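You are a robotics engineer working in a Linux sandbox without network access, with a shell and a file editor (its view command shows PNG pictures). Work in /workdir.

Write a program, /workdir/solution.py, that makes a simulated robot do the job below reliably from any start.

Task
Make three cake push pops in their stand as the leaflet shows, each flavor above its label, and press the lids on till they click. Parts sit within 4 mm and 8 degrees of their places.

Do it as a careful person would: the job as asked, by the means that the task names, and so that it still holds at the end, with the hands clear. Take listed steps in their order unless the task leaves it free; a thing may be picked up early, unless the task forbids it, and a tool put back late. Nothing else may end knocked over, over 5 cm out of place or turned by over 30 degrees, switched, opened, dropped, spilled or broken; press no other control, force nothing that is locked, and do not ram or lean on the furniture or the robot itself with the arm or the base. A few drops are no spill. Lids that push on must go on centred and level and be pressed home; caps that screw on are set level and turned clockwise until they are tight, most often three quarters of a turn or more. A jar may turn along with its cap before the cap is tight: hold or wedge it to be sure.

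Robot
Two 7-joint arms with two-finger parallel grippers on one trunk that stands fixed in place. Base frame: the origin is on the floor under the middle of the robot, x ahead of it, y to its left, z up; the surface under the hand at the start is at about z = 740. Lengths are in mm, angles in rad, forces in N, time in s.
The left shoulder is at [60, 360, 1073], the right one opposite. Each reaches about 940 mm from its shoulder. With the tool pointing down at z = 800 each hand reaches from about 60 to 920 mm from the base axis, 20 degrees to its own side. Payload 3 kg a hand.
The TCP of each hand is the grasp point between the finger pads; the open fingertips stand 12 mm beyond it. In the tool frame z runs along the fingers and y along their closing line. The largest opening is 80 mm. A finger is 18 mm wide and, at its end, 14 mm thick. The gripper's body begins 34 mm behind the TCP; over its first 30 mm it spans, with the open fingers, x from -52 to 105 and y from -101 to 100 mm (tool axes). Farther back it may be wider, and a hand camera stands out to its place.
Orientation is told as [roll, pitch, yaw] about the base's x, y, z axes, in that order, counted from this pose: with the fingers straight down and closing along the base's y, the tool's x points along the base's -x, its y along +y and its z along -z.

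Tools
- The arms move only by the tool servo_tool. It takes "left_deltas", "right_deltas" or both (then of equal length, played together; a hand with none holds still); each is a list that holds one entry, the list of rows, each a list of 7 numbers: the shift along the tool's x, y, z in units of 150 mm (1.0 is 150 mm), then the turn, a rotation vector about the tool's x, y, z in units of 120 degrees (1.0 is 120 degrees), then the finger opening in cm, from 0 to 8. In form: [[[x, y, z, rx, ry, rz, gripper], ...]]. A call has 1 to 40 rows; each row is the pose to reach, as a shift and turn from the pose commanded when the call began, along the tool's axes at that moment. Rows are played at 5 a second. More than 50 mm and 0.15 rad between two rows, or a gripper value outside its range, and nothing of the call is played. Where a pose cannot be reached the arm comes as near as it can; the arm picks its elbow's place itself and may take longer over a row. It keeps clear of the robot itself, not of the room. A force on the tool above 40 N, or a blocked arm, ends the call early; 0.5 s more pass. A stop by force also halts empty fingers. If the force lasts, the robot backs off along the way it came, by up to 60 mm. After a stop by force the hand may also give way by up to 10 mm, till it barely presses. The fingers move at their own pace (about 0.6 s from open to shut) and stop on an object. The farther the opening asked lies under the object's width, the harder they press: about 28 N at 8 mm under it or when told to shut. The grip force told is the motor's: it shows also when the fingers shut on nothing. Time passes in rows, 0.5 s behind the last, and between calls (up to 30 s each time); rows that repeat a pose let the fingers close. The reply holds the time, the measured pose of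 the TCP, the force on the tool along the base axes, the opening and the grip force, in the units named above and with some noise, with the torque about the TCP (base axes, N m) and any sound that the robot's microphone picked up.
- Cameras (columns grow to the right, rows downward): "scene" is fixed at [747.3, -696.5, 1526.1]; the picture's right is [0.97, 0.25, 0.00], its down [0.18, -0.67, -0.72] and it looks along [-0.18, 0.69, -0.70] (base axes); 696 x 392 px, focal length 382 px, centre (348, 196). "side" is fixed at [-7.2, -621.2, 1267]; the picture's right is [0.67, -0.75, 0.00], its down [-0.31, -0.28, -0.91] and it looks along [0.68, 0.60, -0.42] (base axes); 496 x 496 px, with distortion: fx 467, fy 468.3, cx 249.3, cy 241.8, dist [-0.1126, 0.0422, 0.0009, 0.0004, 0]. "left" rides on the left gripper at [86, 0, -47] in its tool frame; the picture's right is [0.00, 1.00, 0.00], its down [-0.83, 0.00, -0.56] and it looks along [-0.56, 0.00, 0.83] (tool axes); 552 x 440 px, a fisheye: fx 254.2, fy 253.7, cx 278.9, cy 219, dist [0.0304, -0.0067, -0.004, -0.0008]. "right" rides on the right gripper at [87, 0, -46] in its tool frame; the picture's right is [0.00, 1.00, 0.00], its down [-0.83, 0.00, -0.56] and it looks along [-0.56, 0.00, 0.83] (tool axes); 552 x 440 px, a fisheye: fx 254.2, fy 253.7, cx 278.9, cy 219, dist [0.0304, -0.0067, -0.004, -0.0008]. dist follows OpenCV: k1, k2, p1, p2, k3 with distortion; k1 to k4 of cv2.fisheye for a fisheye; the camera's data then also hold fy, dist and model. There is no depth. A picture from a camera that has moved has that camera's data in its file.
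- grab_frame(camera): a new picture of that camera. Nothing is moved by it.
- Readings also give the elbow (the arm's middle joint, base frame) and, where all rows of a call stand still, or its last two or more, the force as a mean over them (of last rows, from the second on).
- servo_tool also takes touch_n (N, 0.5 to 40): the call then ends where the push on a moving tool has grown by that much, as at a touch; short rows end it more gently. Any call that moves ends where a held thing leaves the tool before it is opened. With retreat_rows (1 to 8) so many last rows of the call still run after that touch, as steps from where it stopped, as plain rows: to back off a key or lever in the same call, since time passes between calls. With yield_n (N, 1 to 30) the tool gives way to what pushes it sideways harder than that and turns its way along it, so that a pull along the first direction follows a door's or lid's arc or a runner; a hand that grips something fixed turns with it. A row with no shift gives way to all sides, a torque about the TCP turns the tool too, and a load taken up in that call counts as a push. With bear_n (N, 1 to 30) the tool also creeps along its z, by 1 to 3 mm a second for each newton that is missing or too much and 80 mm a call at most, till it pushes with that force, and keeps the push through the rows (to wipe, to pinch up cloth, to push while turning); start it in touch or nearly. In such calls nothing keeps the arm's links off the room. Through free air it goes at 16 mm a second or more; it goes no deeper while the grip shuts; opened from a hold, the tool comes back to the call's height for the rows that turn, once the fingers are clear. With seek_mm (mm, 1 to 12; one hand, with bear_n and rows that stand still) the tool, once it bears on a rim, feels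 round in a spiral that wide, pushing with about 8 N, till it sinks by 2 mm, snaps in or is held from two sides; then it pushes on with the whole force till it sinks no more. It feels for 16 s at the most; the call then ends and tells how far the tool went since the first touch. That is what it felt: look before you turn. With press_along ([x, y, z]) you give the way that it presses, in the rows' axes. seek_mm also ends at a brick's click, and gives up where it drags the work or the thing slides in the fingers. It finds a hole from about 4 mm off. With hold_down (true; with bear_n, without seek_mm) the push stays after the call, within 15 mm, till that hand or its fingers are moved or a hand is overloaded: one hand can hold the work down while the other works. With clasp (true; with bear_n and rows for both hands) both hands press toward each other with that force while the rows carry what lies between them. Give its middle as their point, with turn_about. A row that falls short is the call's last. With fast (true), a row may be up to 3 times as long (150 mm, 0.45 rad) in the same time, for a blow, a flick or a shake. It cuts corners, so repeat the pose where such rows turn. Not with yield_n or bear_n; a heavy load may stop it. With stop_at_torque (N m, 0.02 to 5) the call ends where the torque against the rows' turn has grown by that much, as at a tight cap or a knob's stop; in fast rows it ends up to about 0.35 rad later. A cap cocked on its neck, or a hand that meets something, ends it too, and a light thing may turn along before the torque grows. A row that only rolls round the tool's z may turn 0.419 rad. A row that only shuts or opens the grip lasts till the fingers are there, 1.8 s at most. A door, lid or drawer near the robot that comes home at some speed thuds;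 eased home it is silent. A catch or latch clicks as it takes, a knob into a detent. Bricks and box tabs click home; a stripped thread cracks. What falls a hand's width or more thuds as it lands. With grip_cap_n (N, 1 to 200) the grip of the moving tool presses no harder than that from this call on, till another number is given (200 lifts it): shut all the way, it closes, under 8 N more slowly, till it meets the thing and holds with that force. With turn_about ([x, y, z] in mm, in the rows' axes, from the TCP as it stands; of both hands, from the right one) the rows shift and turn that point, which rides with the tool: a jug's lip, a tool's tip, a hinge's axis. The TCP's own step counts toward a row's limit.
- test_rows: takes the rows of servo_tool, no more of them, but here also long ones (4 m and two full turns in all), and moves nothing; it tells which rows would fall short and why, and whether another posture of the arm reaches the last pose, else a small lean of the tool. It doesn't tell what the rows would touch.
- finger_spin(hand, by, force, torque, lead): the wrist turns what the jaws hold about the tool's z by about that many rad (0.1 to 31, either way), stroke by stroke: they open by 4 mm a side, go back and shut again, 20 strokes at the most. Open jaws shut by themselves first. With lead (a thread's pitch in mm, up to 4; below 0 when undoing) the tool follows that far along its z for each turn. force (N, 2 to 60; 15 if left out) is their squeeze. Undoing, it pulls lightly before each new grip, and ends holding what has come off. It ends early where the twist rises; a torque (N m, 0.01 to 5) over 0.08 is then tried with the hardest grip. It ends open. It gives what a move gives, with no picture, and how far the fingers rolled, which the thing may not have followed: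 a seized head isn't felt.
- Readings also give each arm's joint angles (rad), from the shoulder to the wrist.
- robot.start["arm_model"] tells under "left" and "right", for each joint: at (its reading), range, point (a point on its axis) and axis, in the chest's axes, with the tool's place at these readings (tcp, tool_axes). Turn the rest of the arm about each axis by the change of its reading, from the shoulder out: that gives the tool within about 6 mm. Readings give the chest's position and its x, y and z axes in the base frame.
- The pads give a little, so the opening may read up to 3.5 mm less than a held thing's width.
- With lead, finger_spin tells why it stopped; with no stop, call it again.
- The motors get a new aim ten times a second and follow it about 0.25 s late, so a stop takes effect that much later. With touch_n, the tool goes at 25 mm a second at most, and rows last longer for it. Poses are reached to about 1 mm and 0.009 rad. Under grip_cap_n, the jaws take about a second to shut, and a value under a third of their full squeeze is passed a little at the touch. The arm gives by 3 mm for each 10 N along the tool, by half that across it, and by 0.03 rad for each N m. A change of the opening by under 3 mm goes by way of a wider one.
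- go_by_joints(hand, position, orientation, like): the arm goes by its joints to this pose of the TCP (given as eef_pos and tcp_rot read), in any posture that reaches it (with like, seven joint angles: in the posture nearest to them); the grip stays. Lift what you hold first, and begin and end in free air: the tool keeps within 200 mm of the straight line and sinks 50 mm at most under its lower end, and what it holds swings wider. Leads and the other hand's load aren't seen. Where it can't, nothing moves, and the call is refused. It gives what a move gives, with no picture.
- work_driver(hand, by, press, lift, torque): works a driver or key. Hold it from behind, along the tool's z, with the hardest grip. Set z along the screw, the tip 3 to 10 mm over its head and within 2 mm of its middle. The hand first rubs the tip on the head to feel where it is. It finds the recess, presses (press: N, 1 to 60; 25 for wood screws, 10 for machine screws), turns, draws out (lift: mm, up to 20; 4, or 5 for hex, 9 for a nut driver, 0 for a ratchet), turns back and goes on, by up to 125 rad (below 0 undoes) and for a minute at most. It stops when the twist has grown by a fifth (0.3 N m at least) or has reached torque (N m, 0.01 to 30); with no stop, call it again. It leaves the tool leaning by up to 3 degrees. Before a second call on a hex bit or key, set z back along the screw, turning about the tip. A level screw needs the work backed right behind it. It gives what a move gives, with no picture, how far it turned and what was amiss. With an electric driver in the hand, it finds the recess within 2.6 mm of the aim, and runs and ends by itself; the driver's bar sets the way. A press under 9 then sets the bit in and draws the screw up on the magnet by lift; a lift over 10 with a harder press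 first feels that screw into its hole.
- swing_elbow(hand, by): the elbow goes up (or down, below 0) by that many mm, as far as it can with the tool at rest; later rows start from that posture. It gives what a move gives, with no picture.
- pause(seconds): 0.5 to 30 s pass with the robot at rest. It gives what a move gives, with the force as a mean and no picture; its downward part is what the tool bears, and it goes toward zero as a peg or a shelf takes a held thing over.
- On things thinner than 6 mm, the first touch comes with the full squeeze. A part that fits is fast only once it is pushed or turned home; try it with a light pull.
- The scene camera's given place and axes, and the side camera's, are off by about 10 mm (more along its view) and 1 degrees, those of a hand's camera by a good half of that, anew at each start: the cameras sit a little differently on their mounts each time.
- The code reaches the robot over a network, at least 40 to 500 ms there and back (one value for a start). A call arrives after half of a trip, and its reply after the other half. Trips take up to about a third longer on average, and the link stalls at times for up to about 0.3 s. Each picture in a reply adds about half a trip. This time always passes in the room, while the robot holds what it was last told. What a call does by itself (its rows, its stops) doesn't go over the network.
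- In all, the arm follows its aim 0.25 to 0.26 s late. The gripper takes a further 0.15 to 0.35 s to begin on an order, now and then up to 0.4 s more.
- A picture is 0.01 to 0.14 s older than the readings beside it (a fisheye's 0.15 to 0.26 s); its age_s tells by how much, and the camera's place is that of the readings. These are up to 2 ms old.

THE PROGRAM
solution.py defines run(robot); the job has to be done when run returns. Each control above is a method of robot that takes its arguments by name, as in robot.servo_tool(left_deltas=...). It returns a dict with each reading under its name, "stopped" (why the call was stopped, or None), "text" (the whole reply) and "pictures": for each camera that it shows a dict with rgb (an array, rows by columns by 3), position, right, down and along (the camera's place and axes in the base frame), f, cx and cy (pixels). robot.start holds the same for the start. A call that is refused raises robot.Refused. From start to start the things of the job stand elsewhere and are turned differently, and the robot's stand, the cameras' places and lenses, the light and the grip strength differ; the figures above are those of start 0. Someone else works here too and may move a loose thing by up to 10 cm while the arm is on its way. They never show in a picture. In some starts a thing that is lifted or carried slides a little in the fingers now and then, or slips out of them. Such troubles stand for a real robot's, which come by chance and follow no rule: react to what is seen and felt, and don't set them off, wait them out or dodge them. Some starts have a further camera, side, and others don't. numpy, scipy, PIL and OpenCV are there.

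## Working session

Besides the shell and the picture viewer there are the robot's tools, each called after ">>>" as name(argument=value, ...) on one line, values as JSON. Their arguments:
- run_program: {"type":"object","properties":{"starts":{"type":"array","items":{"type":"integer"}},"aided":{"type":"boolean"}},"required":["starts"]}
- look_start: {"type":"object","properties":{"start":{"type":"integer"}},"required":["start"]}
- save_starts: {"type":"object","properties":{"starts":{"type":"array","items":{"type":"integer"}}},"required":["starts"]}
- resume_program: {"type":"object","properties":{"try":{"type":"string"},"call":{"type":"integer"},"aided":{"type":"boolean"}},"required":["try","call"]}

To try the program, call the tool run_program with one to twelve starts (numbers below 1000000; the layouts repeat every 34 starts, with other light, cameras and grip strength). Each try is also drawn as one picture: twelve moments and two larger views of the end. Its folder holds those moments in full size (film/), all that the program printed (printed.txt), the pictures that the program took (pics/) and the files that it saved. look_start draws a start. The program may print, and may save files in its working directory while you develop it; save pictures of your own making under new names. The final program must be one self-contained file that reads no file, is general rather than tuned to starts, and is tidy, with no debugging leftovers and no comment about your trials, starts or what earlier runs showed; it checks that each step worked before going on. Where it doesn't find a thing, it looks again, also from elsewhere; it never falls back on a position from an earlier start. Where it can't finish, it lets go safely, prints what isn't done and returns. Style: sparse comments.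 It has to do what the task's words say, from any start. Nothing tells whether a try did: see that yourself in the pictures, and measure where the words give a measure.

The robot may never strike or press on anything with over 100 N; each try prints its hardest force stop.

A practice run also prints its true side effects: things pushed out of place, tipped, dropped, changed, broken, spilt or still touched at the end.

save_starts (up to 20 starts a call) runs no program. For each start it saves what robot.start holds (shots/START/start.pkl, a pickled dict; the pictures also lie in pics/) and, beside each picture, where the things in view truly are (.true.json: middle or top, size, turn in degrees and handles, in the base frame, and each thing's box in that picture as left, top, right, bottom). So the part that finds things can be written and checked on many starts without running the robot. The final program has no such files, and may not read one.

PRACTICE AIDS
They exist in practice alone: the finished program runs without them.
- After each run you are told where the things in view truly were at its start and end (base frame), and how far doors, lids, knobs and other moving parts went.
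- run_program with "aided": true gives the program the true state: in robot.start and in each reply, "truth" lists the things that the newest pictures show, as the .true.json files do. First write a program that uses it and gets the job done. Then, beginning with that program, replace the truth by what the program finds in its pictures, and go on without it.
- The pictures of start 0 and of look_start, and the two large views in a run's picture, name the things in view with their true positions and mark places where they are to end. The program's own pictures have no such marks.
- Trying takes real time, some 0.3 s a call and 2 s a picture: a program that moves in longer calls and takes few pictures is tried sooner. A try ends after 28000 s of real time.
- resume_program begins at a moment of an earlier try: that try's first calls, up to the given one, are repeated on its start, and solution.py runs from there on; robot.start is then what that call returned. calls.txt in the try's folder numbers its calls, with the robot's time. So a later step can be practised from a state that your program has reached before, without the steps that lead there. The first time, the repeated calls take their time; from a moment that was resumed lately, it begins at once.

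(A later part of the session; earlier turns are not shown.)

```bash
cd /workdir && wc -l src/*.py && cat mk_dev.sh && cat src/a_geo.py
```

```text
  451 src/a_geo.py
  174 src/b1_view.py
  195 src/b2_see.py
  336 src/b3_eyes.py
   90 src/c_arms.py
  353 src/d_job.py
 1599 total
cat src/a_geo.py src/b1_view.py src/b2_see.py src/b3_eyes.py src/c_arms.py src/d_job.py dev_log.py > solution.py
"""Makes three cake push pops: tubes into the stand, then flavor rounds, moss rounds and lids.

Lengths are in mm. A hand's pose is [x, y, z, pitch, yaw]; the closing line always stays level.
"""
import copy
import itertools
import re

import cv2
import numpy as np
from scipy import ndimage
from scipy.spatial.transform import Rotation

HANDS = ('left', 'right')
SIDE = {'left': 1, 'right': -1}
FLAVORS = ('cocoa', 'berry', 'lemon')
UP = np.array([0., 0., 1.])
DEG = np.pi / 180

TABLE, BOARD, DECK, MOUTH = 740., 748., 810., 878.
STAND_HALF, HOLE_PITCH = (125., 40.), 85.
LEAFLET_HALF, LEAFLET_TOP, LEAFLET_DEPTH, LEAFLET_LEAN = 210., 1005., 200., 27 * DEG

# Each part as cylinders (radius, from, to) along its axis, and the height of its middle when seated.
ROUND = ((20.5, -12.5, 12.5),)
SHAPE = {'tube': ((25, -4, 64), (4, -64, -4)), 'cup': ((25, -4, 64),), 'lid': ((29, -12, 12),),
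         'moss': ROUND + ((10, 12.5, 30.5),), **dict.fromkeys(FLAVORS, ROUND)}
SEAT = {'tube': 814., 'lid': 882., 'moss': 851., **dict.fromkeys(FLAVORS, 826.)}
# Grasp point along the axis, finger opening for the approach, squeeze.
GRASP = {'tube': (47, 61, 15), 'lid': (4.5, 71, 14), **dict.fromkeys(FLAVORS + ('moss',), (12.5, 56, 6))}


def unit(v):
    v = np.asarray(v, float)
    return v / (np.linalg.norm(v, axis=-1, keepdims=True) + 1e-12)


def wrap(angle):
    return (angle + np.pi) % (2 * np.pi) - np.pi


def heading(angle):
    return np.stack([np.cos(angle), np.sin(angle), np.zeros_like(angle)], -1)


def grid(*axes):
    return np.stack(np.meshgrid(*axes, indexing='ij'), -1).reshape(-1, len(axes)).astype(float)


def tool_axes(pose):
    """Rotation matrices whose columns are the tool's x, y and z."""
    pitch, ahead = pose[..., 3:4], heading(pose[..., 4])
    return np.stack([UP * np.sin(pitch) - ahead * np.cos(pitch), np.cross(UP, ahead),
                     -UP * np.cos(pitch) - ahead * np.sin(pitch)], -1)


def shifted(pose, shift):
    return pose + np.r_[shift, 0, 0]


class Part:
    """A part with its middle and its axis, which points to a tube's mouth or to a top side."""

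    def __init__(self, kind, centre, axis=UP):
        self.kind, self.centre, self.axis = kind, np.array(centre, float), unit(axis)

    @property
    def lying(self):
        return abs(self.axis[2]) < .7

    @property
    def azimuth(self):
        return np.arctan2(self.axis[1], self.axis[0])

    def placed(self, position, axes):
        """From a tool's axes to the room."""
        return Part(self.kind, position + axes @ self.centre, axes @ self.axis)

    def held(self, position, axes):
        """From the room to a tool's axes."""
        return Part(self.kind, (self.centre - position) @ axes, self.axis @ axes)

    def at(self, along):
        return self.centre + along * self.axis

    def distance(self, points):
        """Distance from the points to the part and to the space under it."""
        best = np.inf
        for radius, low, high in SHAPE[self.kind]:
            d = points - self.at((low + high) / 2)
            d[..., 2] = np.maximum(d[..., 2], 0)
            along = d @ self.axis
            across = np.sqrt(np.maximum((d * d).sum(-1) - along ** 2, 0))
            best = np.minimum(best, corner(across - radius, abs(along) - (high - low) / 2))
        return best


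def outline(part, count=12):
    """Points on the rims of a part's cylinders."""
    u = unit(np.cross(part.axis, [0, 1, .01]))
    ring = heading(np.arange(count) * 2 * np.pi / count) @ [u, np.cross(part.axis, u), part.axis]
    return np.vstack([part.at(z) + radius * ring for radius, *ends in SHAPE[part.kind] for z in ends])


def corner(*gaps):
    """Signed distance to a box-like body, from the gaps to its faces."""
    return np.sqrt(sum(np.maximum(g, 0) ** 2 for g in gaps)) + np.minimum(np.maximum.reduce(gaps), 0)


class Fixture:
    """The stand or the leaflet: a point on the table and the direction of the long side."""

    def __init__(self, x, y, angle):
        self.centre, self.angle = np.array([x, y, 0.]), angle
        self.along, self.front = heading(angle), heading(angle - np.pi / 2)

    def point(self, along, front, z):
        return self.centre + np.multiply.outer(along, self.along) + np.multiply.outer(front, self.front) \
            + np.multiply.outer(z, UP)

    def local(self, points):
        d = points - self.centre
        return d @ self.along, d @ self.front, d[..., 2]


class World:
    """What is known to be where."""

    def __init__(self):
        self.stand = self.leaflet = None
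        self.labels = ()
        self.boards, self.loose = [], []
        self.filled = [[], [], []]
        self.bare = np.zeros((0, 3))

    def hole(self, slot, z=DECK):
        return self.stand.point((slot - 1) * HOLE_PITCH, 0, z)

    def seated(self):
        return [Part(kind, self.hole(slot, SEAT[kind])) for slot in range(3) for kind in self.filled[slot]]

    def board_distance(self, points):
        best = np.full(points.shape[:-1], np.inf)
        for board, half in self.boards:
            u, v, _ = board.local(points)
            best = np.minimum(best, corner(abs(u) - half[0], abs(v) - half[1]))
        return best

    def height(self, points):
        """Height of the points over the table, or over a board at or near them."""
        return points[..., 2] - np.where(self.board_distance(points) < 4, BOARD, TABLE)

    def stand_distance(self, points):
        u, v, z = self.stand.local(points)
        return corner(abs(u) - STAND_HALF[0], abs(v) - STAND_HALF[1], z - DECK)

    def leaflet_distance(self, points):
        u, v, z = self.leaflet.local(points)
        face = v * np.cos(LEAFLET_LEAN) + (z - TABLE) * np.sin(LEAFLET_LEAN)
        return np.minimum(corner(abs(u) - LEAFLET_HALF, face, z - LEAFLET_TOP) - 4, v + LEAFLET_DEPTH)

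    def distance(self, points, skip=()):
        best = np.minimum(self.stand_distance(points), self.leaflet_distance(points))
        low, high = points.reshape(-1, 3).min(0), points.reshape(-1, 3).max(0)
        for part in self.loose + [p for p in self.seated() if p.kind in ('tube', 'lid')]:
            near = np.all((part.centre > low - 100) & (part.centre < high + 100))
            if near and not any(np.linalg.norm(part.centre - s.centre) < 1 for s in skip):
                best = np.minimum(best, part.distance(points))
        return best


# ---------------------------------------------------------------- reach and clearance

SHOULDER = {hand: np.array([60., 360. * SIDE[hand], 1073.]) for hand in HANDS}
UPPER_ARM, FOREARM, FOREARM_BEND, WRIST_OFFSET, WRIST_TO_TCP = 326.6, 392.8, 12.1 * DEG, 88., 207.
PALM = np.vstack([grid([-16, 0, 16], np.linspace(-94, 94, 17), [-34]),
                  grid([-19, 19], np.linspace(-101, 101, 15), [-44, -70]),
                  grid([-19, 19], np.linspace(-90, 90, 9), [-100]),
                  grid([-52, -40, -29], [-16, 0, 16], [-45, -62, -80]),
                  [[x, y, z] for x, z in ((85, -44), (95, -54), (105, -65), (69, -56), (50, -72)) for y in (-14, 0, 14)]])
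FINGER = np.array([[x * w, y, z] for x in (-1, 0, 1)
                   for w, y, z in ((9, 0, 12), (9, 14, 12), (9, 15, 0), (10, 20, -12), (11, 25, -23))])
PARKED = (380, 480, 1080, 0, 20)
BLOCKED = 50.


def bearing(hand, pose):
    d = pose[..., :3] - SHOULDER[hand]
    return np.arctan2(d[..., 1], d[..., 0])


def unwound(hand, pose):
    """The same pose with its yaw in the turn that the last joint can reach."""
    pose = np.array(pose, float)
    middle = bearing(hand, pose) - SIDE[hand] * np.pi / 4
    pose[..., 4] = middle + wrap(pose[..., 4] - middle)
    return pose


def posture(hand, poses):
    """Elbow-up arm for the poses: joint angles, slack to the limits (under 0: out of reach), wrist, forearm."""
    x, _, z = np.moveaxis(tool_axes(poses), -1, 0)
    root = poses[..., :3] - WRIST_TO_TCP * z - SHOULDER[hand]
    fore = unit(unit(root * [1, 1, 0]) - .2 * z)
    for _ in range(8):
        side = unit(fore - z * (fore * z).sum(-1, keepdims=True))
        wrist = root - WRIST_OFFSET * side
        reach = np.linalg.norm(wrist, axis=-1)
        span = np.clip(reach, 100, UPPER_ARM + FOREARM - .1)
        rise = np.arcsin(wrist[..., 2] / reach)
        upper = rise + np.arccos((UPPER_ARM ** 2 + span ** 2 - FOREARM ** 2) / (2 * UPPER_ARM * span))
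        lower = rise - np.arccos((FOREARM ** 2 + span ** 2 - UPPER_ARM ** 2) / (2 * FOREARM * span)) - FOREARM_BEND
        out = unit(wrist * [1, 1, 0])
        last, fore = fore, out * np.cos(lower)[..., None] + UP * np.sin(lower)[..., None]
    hinge, normal = np.cross(side, z), np.cross(UP, out)
    roll = np.arctan2((np.cross(normal, hinge) * fore).sum(-1), (normal * hinge).sum(-1))
    bend = np.arccos(np.clip((fore * z).sum(-1), -1, 1))
    twist = np.arctan2((np.cross(side, x) * z).sum(-1), -(side * x).sum(-1))
    twist = wrap(SIDE[hand] * twist + np.pi / 4) - np.pi / 4
    spare = UPPER_ARM + FOREARM - reach
    slack = np.minimum.reduce([np.sign(spare) * np.sqrt(abs(spare) / 120), (reach - 270) / 80, bend - .2, 2.6 - bend,
                               2.2 - abs(roll), 2.78 - abs(twist + np.pi / 4),
                               1 - 50 * np.linalg.norm(fore - last, axis=-1)])
    upper = upper + 14.6 * DEG
    joints = np.stack([-SIDE[hand] * np.arctan2(out[..., 1], out[..., 0]), np.pi / 2 - upper, 0 * roll,
                       upper - lower, -SIDE[hand] * roll, bend, twist], -1)
    return joints, slack, wrist + SHOULDER[hand], fore


def hand_points(poses, opening):
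    finger = FINGER + [0, opening / 2, 0]
    points = np.vstack([finger, finger * [1, -1, 1], PALM])
    return poses[:, None, :3] + points @ tool_axes(poses).transpose(0, 2, 1)


def strain(world, hand, poses, opening, part=None, least=1.5, wanted=14, skip=()):
    """Cost of each pose for tight joints and little room; BLOCKED or more where it can't be taken."""
    _, slack, wrist, fore = posture(hand, poses)
    cost = np.full(len(poses), 9 * BLOCKED)
    ok = slack > -.6
    if not ok.any():
        return cost
    poses, slack, wrist, fore = poses[ok], slack[ok], wrist[ok], fore[ok]
    points = hand_points(poses, opening)
    room = world.distance(points, [*skip, part] if part else skip).min(1)
    if part:
        room = np.minimum(room, 5 * part.distance(points[:, 2 * len(FINGER):]).min(1))
    z = tool_axes(poses)[..., 2]
    balls = np.stack([poses[:, :3] - d * z for d in (130, 190, 240)] + [wrist - d * fore for d in (0, 100, 200)], 1)
    from_other_arm = np.linalg.norm(balls[..., :2] - np.multiply(PARKED[:2], [1, -SIDE[hand]]), axis=-1) - 200
    links = np.minimum.reduce([world.distance(balls), balls[..., 2] - BOARD, from_other_arm]) - [55, 60, 55, 80, 75, 65]
    room = np.minimum(room, links.min(1))
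    lowest = world.height(points).min(1)
    cost[ok] = 6 * np.clip(1 - room / wanted, 0, 3) ** 2 + 12 * np.clip(.6 - slack, 0, None) ** 2 \
        + .15 * np.clip(5 - lowest, 0, None) + .004 * np.clip(-SIDE[hand] * poses[:, 1], 0, None) \
        + BLOCKED * ((slack < 0) + 3 * ((room < 1.5) | (lowest < least)))
    return cost


def rise_needed(world, poses, opening):
    return np.maximum(3 - world.height(hand_points(poses, opening)).min(1), 0)


# ---------------------------------------------------------------- choice of grasps and ways

YAWS = np.arange(0, 360, 7.5) * DEG
PITCHES = np.arange(-52.5, 53, 7.5) * DEG
# Per kind: height of the middle when it is let go, steepest lean of the hand then.
RELEASE = {'tube': (823, 62 * DEG), 'lid': (882, 16 * DEG), **dict.fromkeys(FLAVORS + ('moss',), (879.5, 31 * DEG))}


def slant(part, poses):
    """Angle from the tool's back to the part's axis, about the closing line."""
    angle = wrap(np.arctan2(heading(poses[..., 4]) @ part.axis, part.axis[2]) - poses[..., 3])
    return wrap(2 * angle) / 2 if part.kind in FLAVORS else angle


def usual_choices(part):
    """Rows of pitch, yaw, and how far the grasp point is moved ahead and up."""
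    return grid(PITCHES, part.azimuth + (np.array([0, np.pi]) if part.lying else YAWS), [0], [0])


def grasps(world, hand, part, choices):
    pitch, yaw, ahead, higher = choices.T
    along, opening, _ = GRASP[part.kind]
    poses = np.column_stack([np.tile(part.centre, (len(yaw), 1)), pitch, yaw])
    if part.kind == 'tube':
        poses[:, :3] += (along - 4 * abs(ahead[:, None])) * part.axis
    else:
        facing = np.clip(-1.5 * tool_axes(poses)[..., 2] @ part.axis, -1, 1)[:, None]
        poses[:, :3] += along * facing * part.axis + ahead[:, None] * heading(yaw)
    rise = np.maximum(higher, np.minimum(rise_needed(world, poses, opening), 6 if part.kind == 'lid' else 3))
    poses[:, 2] += rise
    askew = abs(tool_axes(poses)[..., 1] @ part.axis)
    cost = strain(world, hand, poses, opening, part) + .4 * rise + .3 * abs(ahead) + 150 * askew ** 2
    return poses, cost + (0 if part.kind == 'tube' else 2 * pitch ** 2)


def seat_poses(world, hand, kind, slot, angle):
    """Poses that let go of a part, held at this slant, in its place."""
    height, steepest = RELEASE[kind]
    tcp = world.hole(slot, height + GRASP[kind][0])
    poses = np.column_stack([np.tile(tcp, (len(YAWS), 1)), np.full(len(YAWS), -angle), world.stand.angle + YAWS])
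    if abs(angle) > steepest:
        return poses, np.full(len(poses), 9 * BLOCKED)
    own = Part('tube', world.hole(slot, SEAT['tube']))
    cost = strain(world, hand, poses, 2 * SHAPE[kind][0][0] + 9, wanted=20, skip=[own])
    if kind == 'tube':
        return poses, cost + 8 * (angle - 45 * DEG) ** 2
    return poses, cost + (25 if kind == 'lid' else 8) * angle ** 2


def direct_grasp(world, part, slot):
    """The cheapest grasp from which the part can be seated: cost, hand, pose."""
    best = (np.inf, None, None)
    for hand in HANDS:
        poses, cost = grasps(world, hand, part, usual_choices(part))
        angles = np.round(slant(part, poses) / (5 * DEG)) * 5 * DEG
        for angle in np.unique(angles[cost < BLOCKED]):
            i = np.argmin(np.where(angles == angle, cost, np.inf))
            if cost[i] < best[0]:
                total = cost[i] + seat_poses(world, hand, part.kind, slot, angle)[1].min()
                best = min(best, (total, hand, poses[i]), key=lambda b: b[0])
    return best


def resting_lean(kind, angle):
    """The lean at which a part held at this slant is laid down: a tube flat, the others so that they come to stand."""
    if kind == 'tube':
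        return np.sign(angle) * np.pi / 2
    return np.clip(angle + np.clip(-angle, -35 * DEG, 53 * DEG), -32 * DEG, 32 * DEG)


def relay_grasp(world, part):
    """The cheapest grasp from which the part can be laid down elsewhere: cost, hand, pose."""
    def judge(hand, choices):
        poses, cost = grasps(world, hand, part, choices)
        angle = slant(part, poses)
        lean = resting_lean(part.kind, angle)
        cost += (lean - angle) ** 2
        if part.kind == 'tube':
            cost += BLOCKED * (abs(lean - angle) > 56 * DEG)
        else:
            cost += 10 * abs(lean) + 15 * np.clip(abs(lean - angle - 9 * DEG) - 44 * DEG, 0, None)
        return (cost.min(), hand, poses[cost.argmin()]), choices[np.argsort(cost)[:12]]

    best = min((judge(hand, usual_choices(part))[0] for hand in HANDS), key=lambda b: b[0])
    rng = np.random.default_rng(0)
    for hand in HANDS if best[0] > 4 else ():
        seeds = usual_choices(part) + [0, 0, 0, 4]
        for spread, count in ((1, 3000), (.7, 500), (.3, 300)):
            choices = seeds[rng.integers(len(seeds), size=count)] + spread * rng.normal(size=(count, 4)) * [.06, .08, 5, 3]
            found, seeds = judge(hand, np.clip(choices, [-1, -9, -6, 0], [1, 18, 6, 6]))
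            best = min(best, found, key=lambda b: b[0])
    return best


def held_slant(load):
    return np.arctan2(-load.axis[0], -load.axis[2])


def pose_for(load, centre, lean, yaw):
    """The pose that brings a held part's middle there, its axis leaning so far toward the yaw."""
    pose = np.r_[centre, wrap(lean - held_slant(load)), yaw]
    return shifted(pose, -tool_axes(pose) @ load.centre)


def laying_pose(world, load, spot, yaw):
    """The part as it will rest at the spot, and the pose that lets go of it there."""
    lean = float(resting_lean(load.kind, held_slant(load)))
    part = Part(load.kind, spot, np.sin(lean) * heading(yaw) + np.cos(lean) * UP)
    part.centre -= part.axis * np.mean(SHAPE[load.kind][0][1:])
    part.centre[2] += TABLE - outline(part, 36)[:, 2].min()
    pose = pose_for(load, part.centre, lean, yaw)
    pose[2] += rise_needed(world, pose[None], GRASP[load.kind][1])[0]
    return part if load.kind == 'tube' else Part(load.kind, np.r_[spot[:2], TABLE + SHAPE[load.kind][0][2]]), pose


def resting_place(world, hand, load, slot):
    """A free spot and a yaw for laying the held part down so that it can be taken up better."""
    kind, spots = load.kind, world.bare
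    room = world.distance(spots + UP * 15)
    placer = min(HANDS, key=lambda h: seat_poses(world, h, kind, slot, 45 * DEG * (kind == 'tube'))[1].min()
                 + 2 * (h != hand))
    far = {h: np.linalg.norm((spots - SHOULDER[h])[:, :2], axis=1) for h in HANDS}
    rank = abs(far[placer] - 460) + 2 * np.clip(far[hand] - 660, 0, None) + 4 * np.clip(110 - room, 0, None) \
        + 2 * np.clip(140 - world.stand_distance(spots), 0, None) + 3 * np.clip(-SIDE[hand] * spots[:, 1] - 120, 0, None) \
        + .15 * np.linalg.norm(spots - world.hole(slot), axis=1) + np.where(room < 50, np.inf, 0)
    best = (np.inf, None, None)
    for _ in range(12):
        if best[0] < 3 or not np.isfinite(rank).any():
            break
        spot = spots[rank.argmin()]
        rank[np.linalg.norm(spots - spot, axis=1) < 55] = np.inf
        options = []
        for yaw in YAWS[::3]:
            part, pose = laying_pose(world, load, spot, yaw)
            cost = strain(world, hand, pose[None], GRASP[kind][1])[0]
            if cost < BLOCKED and world.distance(part.at(SHAPE[kind][-1][1])[None])[0] > 25:
                options.append((cost, part, yaw))
        for cost, part, yaw in sorted(options, key=lambda o: o[0])[:16 if kind == 'tube' else 1]:
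            if cost < best[0]:
                onward = direct_grasp(world, part, slot)[0]
                cost += onward if onward < BLOCKED else BLOCKED + relay_grasp(world, part)[0]
                best = min(best, (cost, spot, yaw), key=lambda b: b[0])
    return best[1:]


def overlook(world, point):
    """A hand and a pose from which its camera looks down on the point."""
    pitch, yaw = grid([0, 20 * DEG, 40 * DEG], YAWS[::2]).T
    poses = np.column_stack([np.tile(np.r_[point[:2], 975], (len(yaw), 1)), pitch, yaw])
    poses[:, :3] -= 40 * heading(yaw)
    sight = np.linspace(poses[:, :3] + tool_axes(poses) @ [86, 0, -47], np.r_[point[:2], TABLE + 15], 30, axis=1)
    hidden = np.minimum(world.stand_distance(sight - UP * 80), world.leaflet_distance(sight)).min(1)
    costs = {hand: strain(world, hand, poses, 80, wanted=40) + pitch + .1 * np.clip(20 - hidden, 0, 60) for hand in HANDS}
    hand = min(HANDS, key=lambda h: costs[h].min())
    return (hand, poses[costs[hand].argmin()]) if costs[hand].min() < BLOCKED else (None, None)


def way_over(world, hand, start, goal, opening, load=None):
    """Waypoints from over the start to over the goal. A load is carried low, and not over the other tubes."""
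    def at(pose, z):
        return np.r_[pose[:2], z, pose[3:]]

    gates = [goal]
    if load and world.stand_distance(np.r_[goal[:2], DECK][None])[0] < 5:
        gates += [shifted(goal, side * 115 * world.stand.front) for side in (1, -1)]
    tubes = [p.centre for p in world.seated() if p.kind == 'tube' and np.linalg.norm((p.centre - goal[:3])[:2]) > 42]
    best = (np.inf, None)
    for gate in gates:
        lowest = max(start[2], goal[2] if gate is goal else 0)
        for z in [lowest] + [z for z in (865, 920, 960, 1000, 1040, 1090) if z > lowest]:
            a, b = at(start, z), at(gate, z)
            end = [b] if gate is goal else [b, at(gate, max(z, goal[2])), at(goal, max(z, goal[2]))]
            drawn = [np.r_[SHOULDER[hand][:2] + 500 * unit((p[:3] - SHOULDER[hand])[:2]), z, p[3:] * [0, 1]]
                     for p in (a, (a + b) / 2, b)]
            for way in ([a, *end], [a, drawn[1], *end], [a, drawn[0], drawn[2], *end]):
                cost = (.02 if load else .004) * z + .5 * len(way)
                if cost > best[0]:
                    continue
                poses = np.vstack([np.linspace(p, q, int(np.linalg.norm((q - p) * [1, 1, 1, 150, 150]) / 30) + 2)
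                                   for p, q in zip(way, way[1:])])
                cost += strain(world, hand, poses, opening, least=45, wanted=40).max()
                if load:
                    points = poses[:, None, :3] + outline(load, 4) @ tool_axes(poses).transpose(0, 2, 1)
                    room = min(world.distance(points).min(), world.height(points).min() - 15)
                    cost += 6 * max(1 - room / 30, 0) ** 2 + 3 * BLOCKED * (room < 3)
                    cost += 3 * any(np.linalg.norm((poses[:, :3] - c)[:, :2], axis=1).min() < 50 for c in tubes)
                best = min(best, (cost, way), key=lambda b: b[0])
    return best[1]
```

```bash
cd /workdir && cat src/b1_view.py src/b2_see.py
```

```text
# ---------------------------------------------------------------- pictures

def remap(image, pixels, **options):
    flat = np.asarray(pixels, np.float32).reshape(-1, 2)
    padded = np.resize(flat, (len(flat) // 1024 + 1, 1024, 2))
    out = cv2.remap(image, padded, None, cv2.INTER_LINEAR, **options)
    return out.reshape((-1,) + image.shape[2:])[:len(flat)].reshape(pixels.shape[:-1] + image.shape[2:])


class View:
    """A hand camera's picture. Its channels are log brightness, log red/green and log blue/green."""

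    def __init__(self, picture, hand, frame, opening):
        self.hand, self.frame, self.opening = hand, frame, opening
        self.given = np.array(picture['position'], float), np.array([picture[k] for k in ('right', 'down', 'along')])
        self.focal, self.centre = np.array([picture['f'], picture['fy']]), np.array([picture['cx'], picture['cy']])
        self.dist = picture['dist']
        self.rgb = picture['rgb']
        r, g, b = np.moveaxis(np.log(self.rgb.astype(np.float32) + 6), -1, 0)
        self.image = np.dstack([(r + 2 * g + b) / 4, r - g, b - g])
        self.remount(np.zeros(6))

    def remount(self, mount):
        """Applies the camera's mounting error: a shift and a turn in its own axes."""
        position, axes = self.given
        self.position = position + mount[:3] @ axes
        self.axes = Rotation.from_rotvec(mount[3:]).as_matrix() @ axes
        self.clear = self.unhidden()

    def lens(self, q):
        off = np.hypot(q[..., 0], q[..., 1]) + 1e-9
        angle = np.arctan2(off, q[..., 2])
        bent = np.minimum(angle, 1.4) ** 2
        k = self.dist
        scale = angle * (1 + bent * (k[0] + bent * (k[1] + bent * (k[2] + bent * k[3])))) / off
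        return self.centre + self.focal * q[..., :2] * scale[..., None]

    def project(self, points):
        return self.lens((points - self.position) @ self.axes.T)

    def unhidden(self):
        """1 where the picture shows the room, 0 on its dark border and on the hand."""
        lit = cv2.morphologyEx((self.rgb.max(2) > 12).astype(np.uint8), cv2.MORPH_OPEN, np.ones((3, 3)))
        mask = np.zeros_like(lit)
        cv2.fillConvexPoly(mask, cv2.convexHull(cv2.findNonZero(lit)), 1)
        position, axes = self.frame

        def pixels(points):
            return self.project(position + points @ axes.T).round().astype(np.int32)

        edge = pixels(grid([19], np.linspace(-110, 110, 23), [-26]))
        cv2.fillPoly(mask, [np.vstack([edge, [[2000, edge[-1, 1]], [2000, 2000], [-2000, 2000], [-2000, edge[0, 1]]]])], 0)
        for side in (1, -1):
            for part in (grid([-9, 9], [0, 15], [-6, 12]),
                         np.vstack([grid([-10, 10], [4, 16], [-4]), grid([-12, 12], [7, 26], [-23, -36])])):
                cv2.fillConvexPoly(mask, cv2.convexHull(pixels((part + [0, self.opening / 2, 0]) * [1, side, 1])), 0)
        return cv2.erode(mask, np.ones((5, 5)), borderValue=0).astype(np.float32)

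    def without(self, bodies):
        """This view with the bodies, each a cloud of points, blanked out."""
        view = copy.copy(self)
        view.clear = self.clear.copy()
        for points in bodies:
            cv2.fillConvexPoly(view.clear, cv2.convexHull(self.project(points).round().astype(np.int32)), 0)
        return view

    def sample(self, points, image=None):
        """The channels at these points of the room, and whether the points are in sight."""
        pixels = self.project(points)
        return remap(self.image if image is None else image.astype(np.float32), pixels), remap(self.clear, pixels) > .99


def plane(x, y, z):
    return grid(x, y, [z]).reshape(len(x), len(y), 3)


def mosaic(views, points, measure=lambda image: image):
    """The mean over the views of a measure of their pictures at the points, and the sum of the weights."""
    total = weights = 0
    for view in views:
        values, ok = view.sample(points, measure(view.image))
        weight = ok * np.minimum(300 / np.linalg.norm(points - view.position, axis=-1), 1.2) ** 4
        total, weights = total + values.T * weight.T, weights + weight
    return (total / (weights.T + 1e-6)).T.astype(np.float32), weights


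def tracks(views, cell=1.25, half=11, search=14):
    """Points of the table's pattern as rows of point, view, column, row; and a first guess at where they are."""
    x, y = np.arange(300, 1000, cell), np.arange(-700, 760, cell)
    floor = plane(x, y, (TABLE + BOARD) / 2)
    maps = []
    for view in views:
        grey, ok = view.sample(floor, view.image[..., 0].copy())
        ok &= np.linalg.norm(floor - view.position, axis=-1) < 1.55 * (view.position[2] - TABLE)
        grey = cv2.GaussianBlur(grey, (0, 0), .9) - cv2.GaussianBlur(grey, (0, 0), 5)
        maps.append((grey, cv2.erode(ok.astype(np.uint8), np.ones((2 * half + 9,) * 2), borderValue=0)))
    rows, points, reach = [], [], half + search
    taken = np.zeros_like(maps[0][1])
    for first, (grey, ok) in enumerate(maps):
        corners = cv2.goodFeaturesToTrack(grey, 250, 1e-3, 12, mask=ok & (1 - taken), blockSize=13)
        for j, i in [] if corners is None else corners[:, 0].astype(int):
            if not (reach <= i < len(x) - reach and reach <= j < len(y) - reach):
                continue
            patch, seen = grey[i - half:i + half + 1, j - half:j + half + 1], [(first, i, j)]
            for other, (image, shown) in enumerate(maps):
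                if other == first or not shown[i, j]:
                    continue
                fit = cv2.matchTemplate(image[i - reach:i + reach + 1, j - reach:j + reach + 1], patch, cv2.TM_CCOEFF_NORMED)
                a, b = np.unravel_index(fit.argmax(), fit.shape)
                if fit[a, b] > .8 and 0 < min(a, b) and max(a, b) < 2 * search:
                    seen.append((other, i + a - search + vertex(*fit[a - 1:a + 2, b]), j + b - search + vertex(*fit[a, b - 1:b + 2])))
            if len(seen) > 1:
                cv2.circle(taken, (int(j), int(i)), 6, 1, -1)
                rows += [(len(points), k, *views[k].project(floor[0, 0] + [cell * u, cell * v, 0])) for k, u, v in seen]
                points.append(floor[i, j])
    return np.array(rows), np.array(points)


def vertex(before, peak, after):
    return .5 * (before - after) / min(before - 2 * peak + after, -1e-9)


def calibrate(views):
    """Mounting errors of the hand cameras, by adjusting them together with the tracked points."""
    rows, points = tracks(views)
    point, seen_in, pixels = rows[:, 0].astype(int), rows[:, 1].astype(int), rows[:, 2:]
    mounts, usual = np.zeros(12), np.tile([4, 4, 8, .01, .01, .01], 2)

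    def misses(mounts, points):
        out = np.zeros_like(pixels)
        for k, view in enumerate(views):
            mount, (position, axes) = mounts.reshape(2, 6)[HANDS.index(view.hand)], view.given
            q = ((points[point[seen_in == k]] - position) @ axes.T - mount[:3]) @ Rotation.from_rotvec(mount[3:]).as_matrix().T
            out[seen_in == k] = view.lens(q) - pixels[seen_in == k]
        return out

    def per_point(values):
        out = np.zeros((len(points),) + values.shape[1:])
        np.add.at(out, point, values)
        return out

    for scale in (8, 8, 5, 3, 2, 1.5, 1, 1, .7, .7, .7, .5, .5, .5, .5):
        miss = misses(mounts, points)
        weight = 6 / (1 + (miss ** 2).sum(1) / scale ** 2) ** 2
        by_mount = np.stack([misses(mounts + 1e-3 * d, points) - miss for d in np.diag(usual)], -1) * 1e3
        by_point = np.stack([misses(mounts, points + 1e-2 * d) - miss for d in np.eye(3)], -1) * 1e2
        jac = np.concatenate([by_point, by_mount, miss[..., None]], -1)
        normal = per_point(np.einsum('n,nki,nkj->nij', weight, jac, jac))
        # Points near the table's or a board's height are drawn to it.
        off = points[:, 2] - np.where(points[:, 2] > (TABLE + BOARD) / 2, BOARD, TABLE)
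        pull = 1 / (1 + (off / scale / 2) ** 2) ** 2 * (scale < 2)
        normal[:, 2, 2] += pull
        normal[:, 2, -1] += pull * off
        own = np.linalg.solve(normal[:, :3, :3] + 1e-3 * np.eye(3), normal[:, :3, 3:])
        reduced = (normal[:, 3:, 3:] - normal[:, 3:, :3] @ own).sum(0)
        step = -np.linalg.solve(reduced[:12, :12] + np.eye(12), reduced[:12, 12] + mounts / usual)
        mounts, points = mounts + step * usual, points - own @ np.r_[step, 1]
    good = np.linalg.norm(misses(mounts, points), axis=1) < 1
    note('calibrated', mounts, len(rows), good.mean(), points[per_point(good) > 2])
    return dict(zip(HANDS, mounts.reshape(2, 6)))


def wood_colors(views):
    """The table's color in each camera; all other colors are told from it."""
    floor, colors = grid(np.arange(380, 800, 6), np.arange(-500, 600, 6), [TABLE]), {}
    for hand in HANDS:
        seen = np.vstack([c[ok] for c, ok in (v.sample(floor) for v in views if v.hand == hand)])
        color = np.median(seen, 0)
        for spread in (.1, .05, .03):
            color = np.median(seen[np.linalg.norm(seen[:, 1:] - color[1:], axis=1) < spread], 0)
        colors[hand] = color
    return colors


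# ---------------------------------------------------------------- fitting edge models

# TINT is the mix of the channels in which wood and marble look alike; green counts up.
TINT, BRIGHT = np.array([0, -.865, -.5]), np.array([1., 0, 0])
COLOR = {'cocoa': (.115, .12), 'berry': (.39, .38), 'lemon': (.015, -.47), 'moss': (-.25, -.32),
         'lid': (-.16, .13), 'mushroom': (.75, .2), 'marble': (-.11, .19)}
AROUND = np.arange(0, 360, 10) * DEG
EDGE, LINE = np.array([0, 0, 0, 1, 0.]), np.array([0, 0, 0, 0, 1.])


def step(*mix):
    """The cue for an edge whose inside exceeds its outside in this mix of channels."""
    return np.r_[np.sum(mix, 0), 0, 0]


def solid(kind):
    return step(TINT * 5 / (TINT[1:] @ COLOR[kind]))


# Bodies: profile (radius, height), cues on the outline. Circles: radius, height, outward side, cue, near half only.
SPONGE = ((0, -12.5), (17.7, -12.5), (20, -10.2), (20.1, 11.6), (19.2, 12.5), (0, 12.5))
BAND = step(TINT * 25, BRIGHT * -5)
BODIES = {'tube': [(((0, -4), (24.7, -4), (24.3, 64), (0, 64)), (step(TINT * 90), EDGE)),
                   (((0, -64.5), (3.8, -60), (4, -4)), (EDGE, EDGE, step([8, -10, 17])))],
          'lid': [(((0, -11.8), (28, -11.8), (29, -1), (24, 9.5), (0, 12)), (step(TINT * 60), EDGE))],
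          'moss': [(SPONGE, (solid('moss'), EDGE)),
                   (((0, 19), (8.4, 19.3), (9.4, 22), (8.3, 26), (4.8, 29.2), (0, 30.1)), (solid('mushroom'),) * 2)],
          **{kind: [(SPONGE, (solid(kind), solid(kind), EDGE))] for kind in FLAVORS}, 'hole': []}
CIRCLES = {'tube': [(24.7, -4, 0, EDGE, True), (24.7, 0, 0, EDGE, True), (25.2, 54, 0, LINE, False),
                    (25.2, 54, 0, LINE, True), (24, 64, 0, EDGE, False)],
           'lid': [(28.4, -9, 1, BAND, True), (28, -11.8, -1, BAND, True), (24, 9.5, 0, EDGE, True)],
           'hole': [(5, 0, 0, step(BRIGHT * -8), False)],
           **dict.fromkeys(FLAVORS + ('moss',), [(19.8, 12.2, 0, EDGE, True), (20, 11.6, 0, LINE, True)])}
# A cup is a tube whose stick is hidden in the stand.
BODIES['cup'], CIRCLES['cup'] = BODIES['tube'][:1], CIRCLES['tube']


def bottom(part):
    """Height of a part's lowest point."""
    radius, height = np.vstack([profile for profile, _ in BODIES[part.kind]]).T
    return part.centre[2] + (height * part.axis[2] - radius * np.sqrt(max(1 - part.axis[2] ** 2, 0))).min()


def contours(part, eye):
    """The edges that a part shows to an eye: points, their stretch of edge, a direction out of the part, cues."""
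    a = part.axis
    toward = eye - part.centre
    u = unit(toward - a * (toward @ a) + 1e-6)
    w = np.cross(a, u)
    radial = np.outer(np.cos(AROUND), u) + np.outer(np.sin(AROUND), w)
    out = [(np.zeros((0, 3)),) * 3 + (np.zeros((0, 5)),)]

    def add(points, stretch, away, cue):
        out.append((points, *(np.broadcast_to(v, (len(points), np.shape(v)[-1])) for v in (stretch, away, cue))))

    def circle(radius, height, keep, away, cue):
        add((part.at(height) + radius * radial)[keep], np.cross(a, radial)[keep] * radius * AROUND[1], away[keep], cue)

    for profile, cues in BODIES[part.kind]:
        profile = np.array(profile, float)
        normals = unit(np.diff(profile, axis=0)[:, ::-1] * [1, -1])
        faces = [n[0] * radial + n[1] * a for n in normals]
        for i, (radius, height) in enumerate(profile[1:-1]):
            sight = eye - part.at(height) - radius * radial
            rim = (faces[i] * sight).sum(1) * (faces[i + 1] * sight).sum(1) < 0
            for cue in cues:
                circle(radius, height, rim, faces[i] + faces[i + 1], cue)
        for p, q, n in zip(profile, profile[1:], normals):
            cos = (n @ p - n[1] * (toward @ a)) / (n[0] * (toward @ u) + 1e-9)
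            if abs(cos) < 1:
                count = int(np.linalg.norm(q - p) / 4) + 1
                radius, height = (p + np.outer((np.arange(count) + .5) / count, q - p)).T
                for side in (cos * u + np.sqrt(1 - cos ** 2) * w, cos * u - np.sqrt(1 - cos ** 2) * w):
                    for cue in cues:
                        add(part.centre + np.outer(height, a) + np.outer(radius, side),
                            ((q - p)[0] * side + (q - p)[1] * a) / count, n[0] * side + n[1] * a, cue)
    for radius, height, outward, cue, near in CIRCLES[part.kind]:
        keep = radial @ toward > (radius if near else -np.inf)
        circle(radius, height, keep, 0 * radial + outward * a if outward else radial, cue)
    return [np.vstack(v) for v in zip(*out)]


SAMPLE_STEP = .7


def evidence(view, points, stretch, away, cues, pivot, reach):
    """For each edge point: how well an edge fits at offsets across it, how it moves with a twist, its weight."""
    pixels = view.project(points)
    slope = np.stack([view.project(points + .1 * d) - pixels for d in np.eye(3)], -1) * 10
    along = np.einsum('nij,nj->ni', slope, stretch)
    normal = unit(along)[:, ::-1] * [1, -1]
    pull = np.einsum('ni,nij->nj', normal, slope)
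    flip = np.where((pull * away).sum(1) < 0, -1, 1)[:, None]
    normal, pull = normal * flip, pull * flip
    line = pixels[:, None] + np.arange(-reach, reach + 1)[:, None] * SAMPLE_STEP * normal[:, None]
    profile = sum(remap(view.image, line + .3 * k * along[:, None]) for k in (-1, 0, 1)) / 3
    drop = ndimage.gaussian_filter1d(profile, 1.3, 1, order=1) * -4.5
    curve = ndimage.gaussian_filter1d(profile, 1.5, 1, order=2) * 9
    strength = np.maximum(np.einsum('nkc,nc->nk', drop, cues[:, :3]), 0) \
        + cues[:, 3:4] * np.linalg.norm(drop * [16, 22, 22], axis=-1) + cues[:, 4:] * np.linalg.norm(curve * [20, 20, 20], axis=-1)
    shown = remap(view.clear, line) > .99
    fitness = strength * shown / (1.5 + ndimage.maximum_filter1d(strength, 13, 1))
    weight = np.sqrt(np.linalg.norm(along, axis=1)) * shown[:, reach - 3:reach + 4].all(1)
    return fitness, np.hstack([pull, np.cross(points - pivot, pull)]) / SAMPLE_STEP, weight


def fit(views, edges, moved, thing, freedom, rounds=3, trust=.004):
    """Moves a thing until its edges lie best on those in the views; returns it and a quality from 0 to 1.

    Each row of freedom is a shift and a turn about the thing's centre, as large as may be expected.
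    """
    rng = np.random.default_rng(0)
    freedom = np.array(freedom, float)
    total, quality = np.zeros(len(freedom)), 0.
    for narrowing in (1, .4, .15, .1)[:rounds]:
        near = min(np.linalg.norm(v.position - thing.centre) for v in views)
        size = np.sqrt((freedom[:, :3] ** 2).sum() + 900 * (freedom[:, 3:] ** 2).sum())
        reach = int(np.clip(narrowing * size * 900 / near, 10, 70))
        found = [evidence(v, *edges(thing, v.position), thing.centre, reach) for v in views]
        fitness, pull, weight = (np.concatenate(v) for v in zip(*found))
        if np.count_nonzero(weight) < 8:
            return thing, 0.
        fitness, pull, weight = fitness[weight > 0], pull[weight > 0] @ freedom.T, weight[weight > 0] / weight.sum()
        rows = np.arange(len(weight)) * fitness.shape[1]
        best, spread = np.zeros(len(freedom)), np.eye(len(freedom)) * narrowing ** 2
        for _ in range(7):
            tries = np.vstack([best, rng.multivariate_normal(best, spread, 30 + 50 * len(freedom))])
            offsets = tries @ pull.T
            blur = .22 * np.sqrt(offsets.var(0).mean())
            soft = ndimage.gaussian_filter1d(fitness, blur + .1, 1).ravel()
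            at = np.clip(offsets + reach, 0, 2 * reach - 1e-3)
            low = at.astype(int)
            match = (soft[rows + low] * (1 - at + low) + soft[rows + low + 1] * (at - low)) @ weight
            order = np.argsort(trust * ((tries + total) ** 2).sum(1) - match)[:max(10, len(tries) // 10)]
            best, quality = tries[order[0]], match[order[0]]
            spread = .8 * np.atleast_2d(np.cov(tries[order].T)) + .08 * spread
        total += best
        thing = moved(thing, best @ freedom)
    return thing, quality


def moved_part(part, twist):
    return Part(part.kind, part.centre + twist[:3], Rotation.from_rotvec(twist[3:]).apply(part.axis))


def freedoms(*spreads):
    return np.diag(spreads)[np.array(spreads) > 0]


def fit_part(views, part, freedom, **options):
    return fit(views, contours, moved_part, part, freedom, **options)


def fit_resting(views, part, spread, **options):
    """Fits a part that stays at its height and lean."""
    return fit_part(views, part, freedoms(spread, spread, 0, 0, 0, spread * .035 * (abs(part.axis[2]) < .9)), **options)


def fit_freely(views, part, spread, lean, **options):
    u = unit(np.cross(part.axis, [.03, 1, .02]))
    turns = np.hstack([np.zeros((2, 3)), lean * np.array([u, np.cross(part.axis, u)])])
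    return fit_part(views, part, np.vstack([freedoms(spread, spread, spread, 0, 0, 0), turns]), **options)


def moved_fixture(fixture, twist):
    return Fixture(*(fixture.centre + twist[:3])[:2], fixture.angle + twist[5])


def hole_edges(stand, eye):
    holes = [contours(Part('hole', stand.point(u, 0, DECK)), eye) for u in (-HOLE_PITCH, 0, HOLE_PITCH)]
    return [np.vstack(v) for v in zip(*holes)]


def straight_edges(lines):
    """Edges from lines, each given by its ends, a direction out of the thing and a cue."""
    out = []
    for a, b, away, cue in lines:
        count = int(np.linalg.norm(b - a) / 10)
        out.append([np.linspace(a, b, count + 2)[1:-1], *(np.tile(v, (count, 1)) for v in ((b - a) / count, away, cue))])
    return [np.vstack(v) for v in zip(*out)]


def deck_edges(stand):
    corners = stand.point(*(np.array([(1, 1), (1, -1), (-1, -1), (-1, 1)]) * STAND_HALF).T, DECK)
    return straight_edges([(a, b, a + b - 2 * corners.mean(0), EDGE) for a, b in zip(corners, np.roll(corners, 1, 0))])


def leaflet_edges(leaflet, eye):
    """The foot and the two sides of the leaflet's face."""
    rise = 250 * (UP * np.cos(LEAFLET_LEAN) - leaflet.front * np.sin(LEAFLET_LEAN))
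    a, b = leaflet.point(np.array([-LEAFLET_HALF, LEAFLET_HALF]), 0, TABLE + 1)
    return straight_edges([(a, b, -rise, step([0, -12, 20])), (a, a + rise, a - b, step([5, -12, 20])),
                           (b, b + rise, b - a, step([5, -12, 20]))])
```

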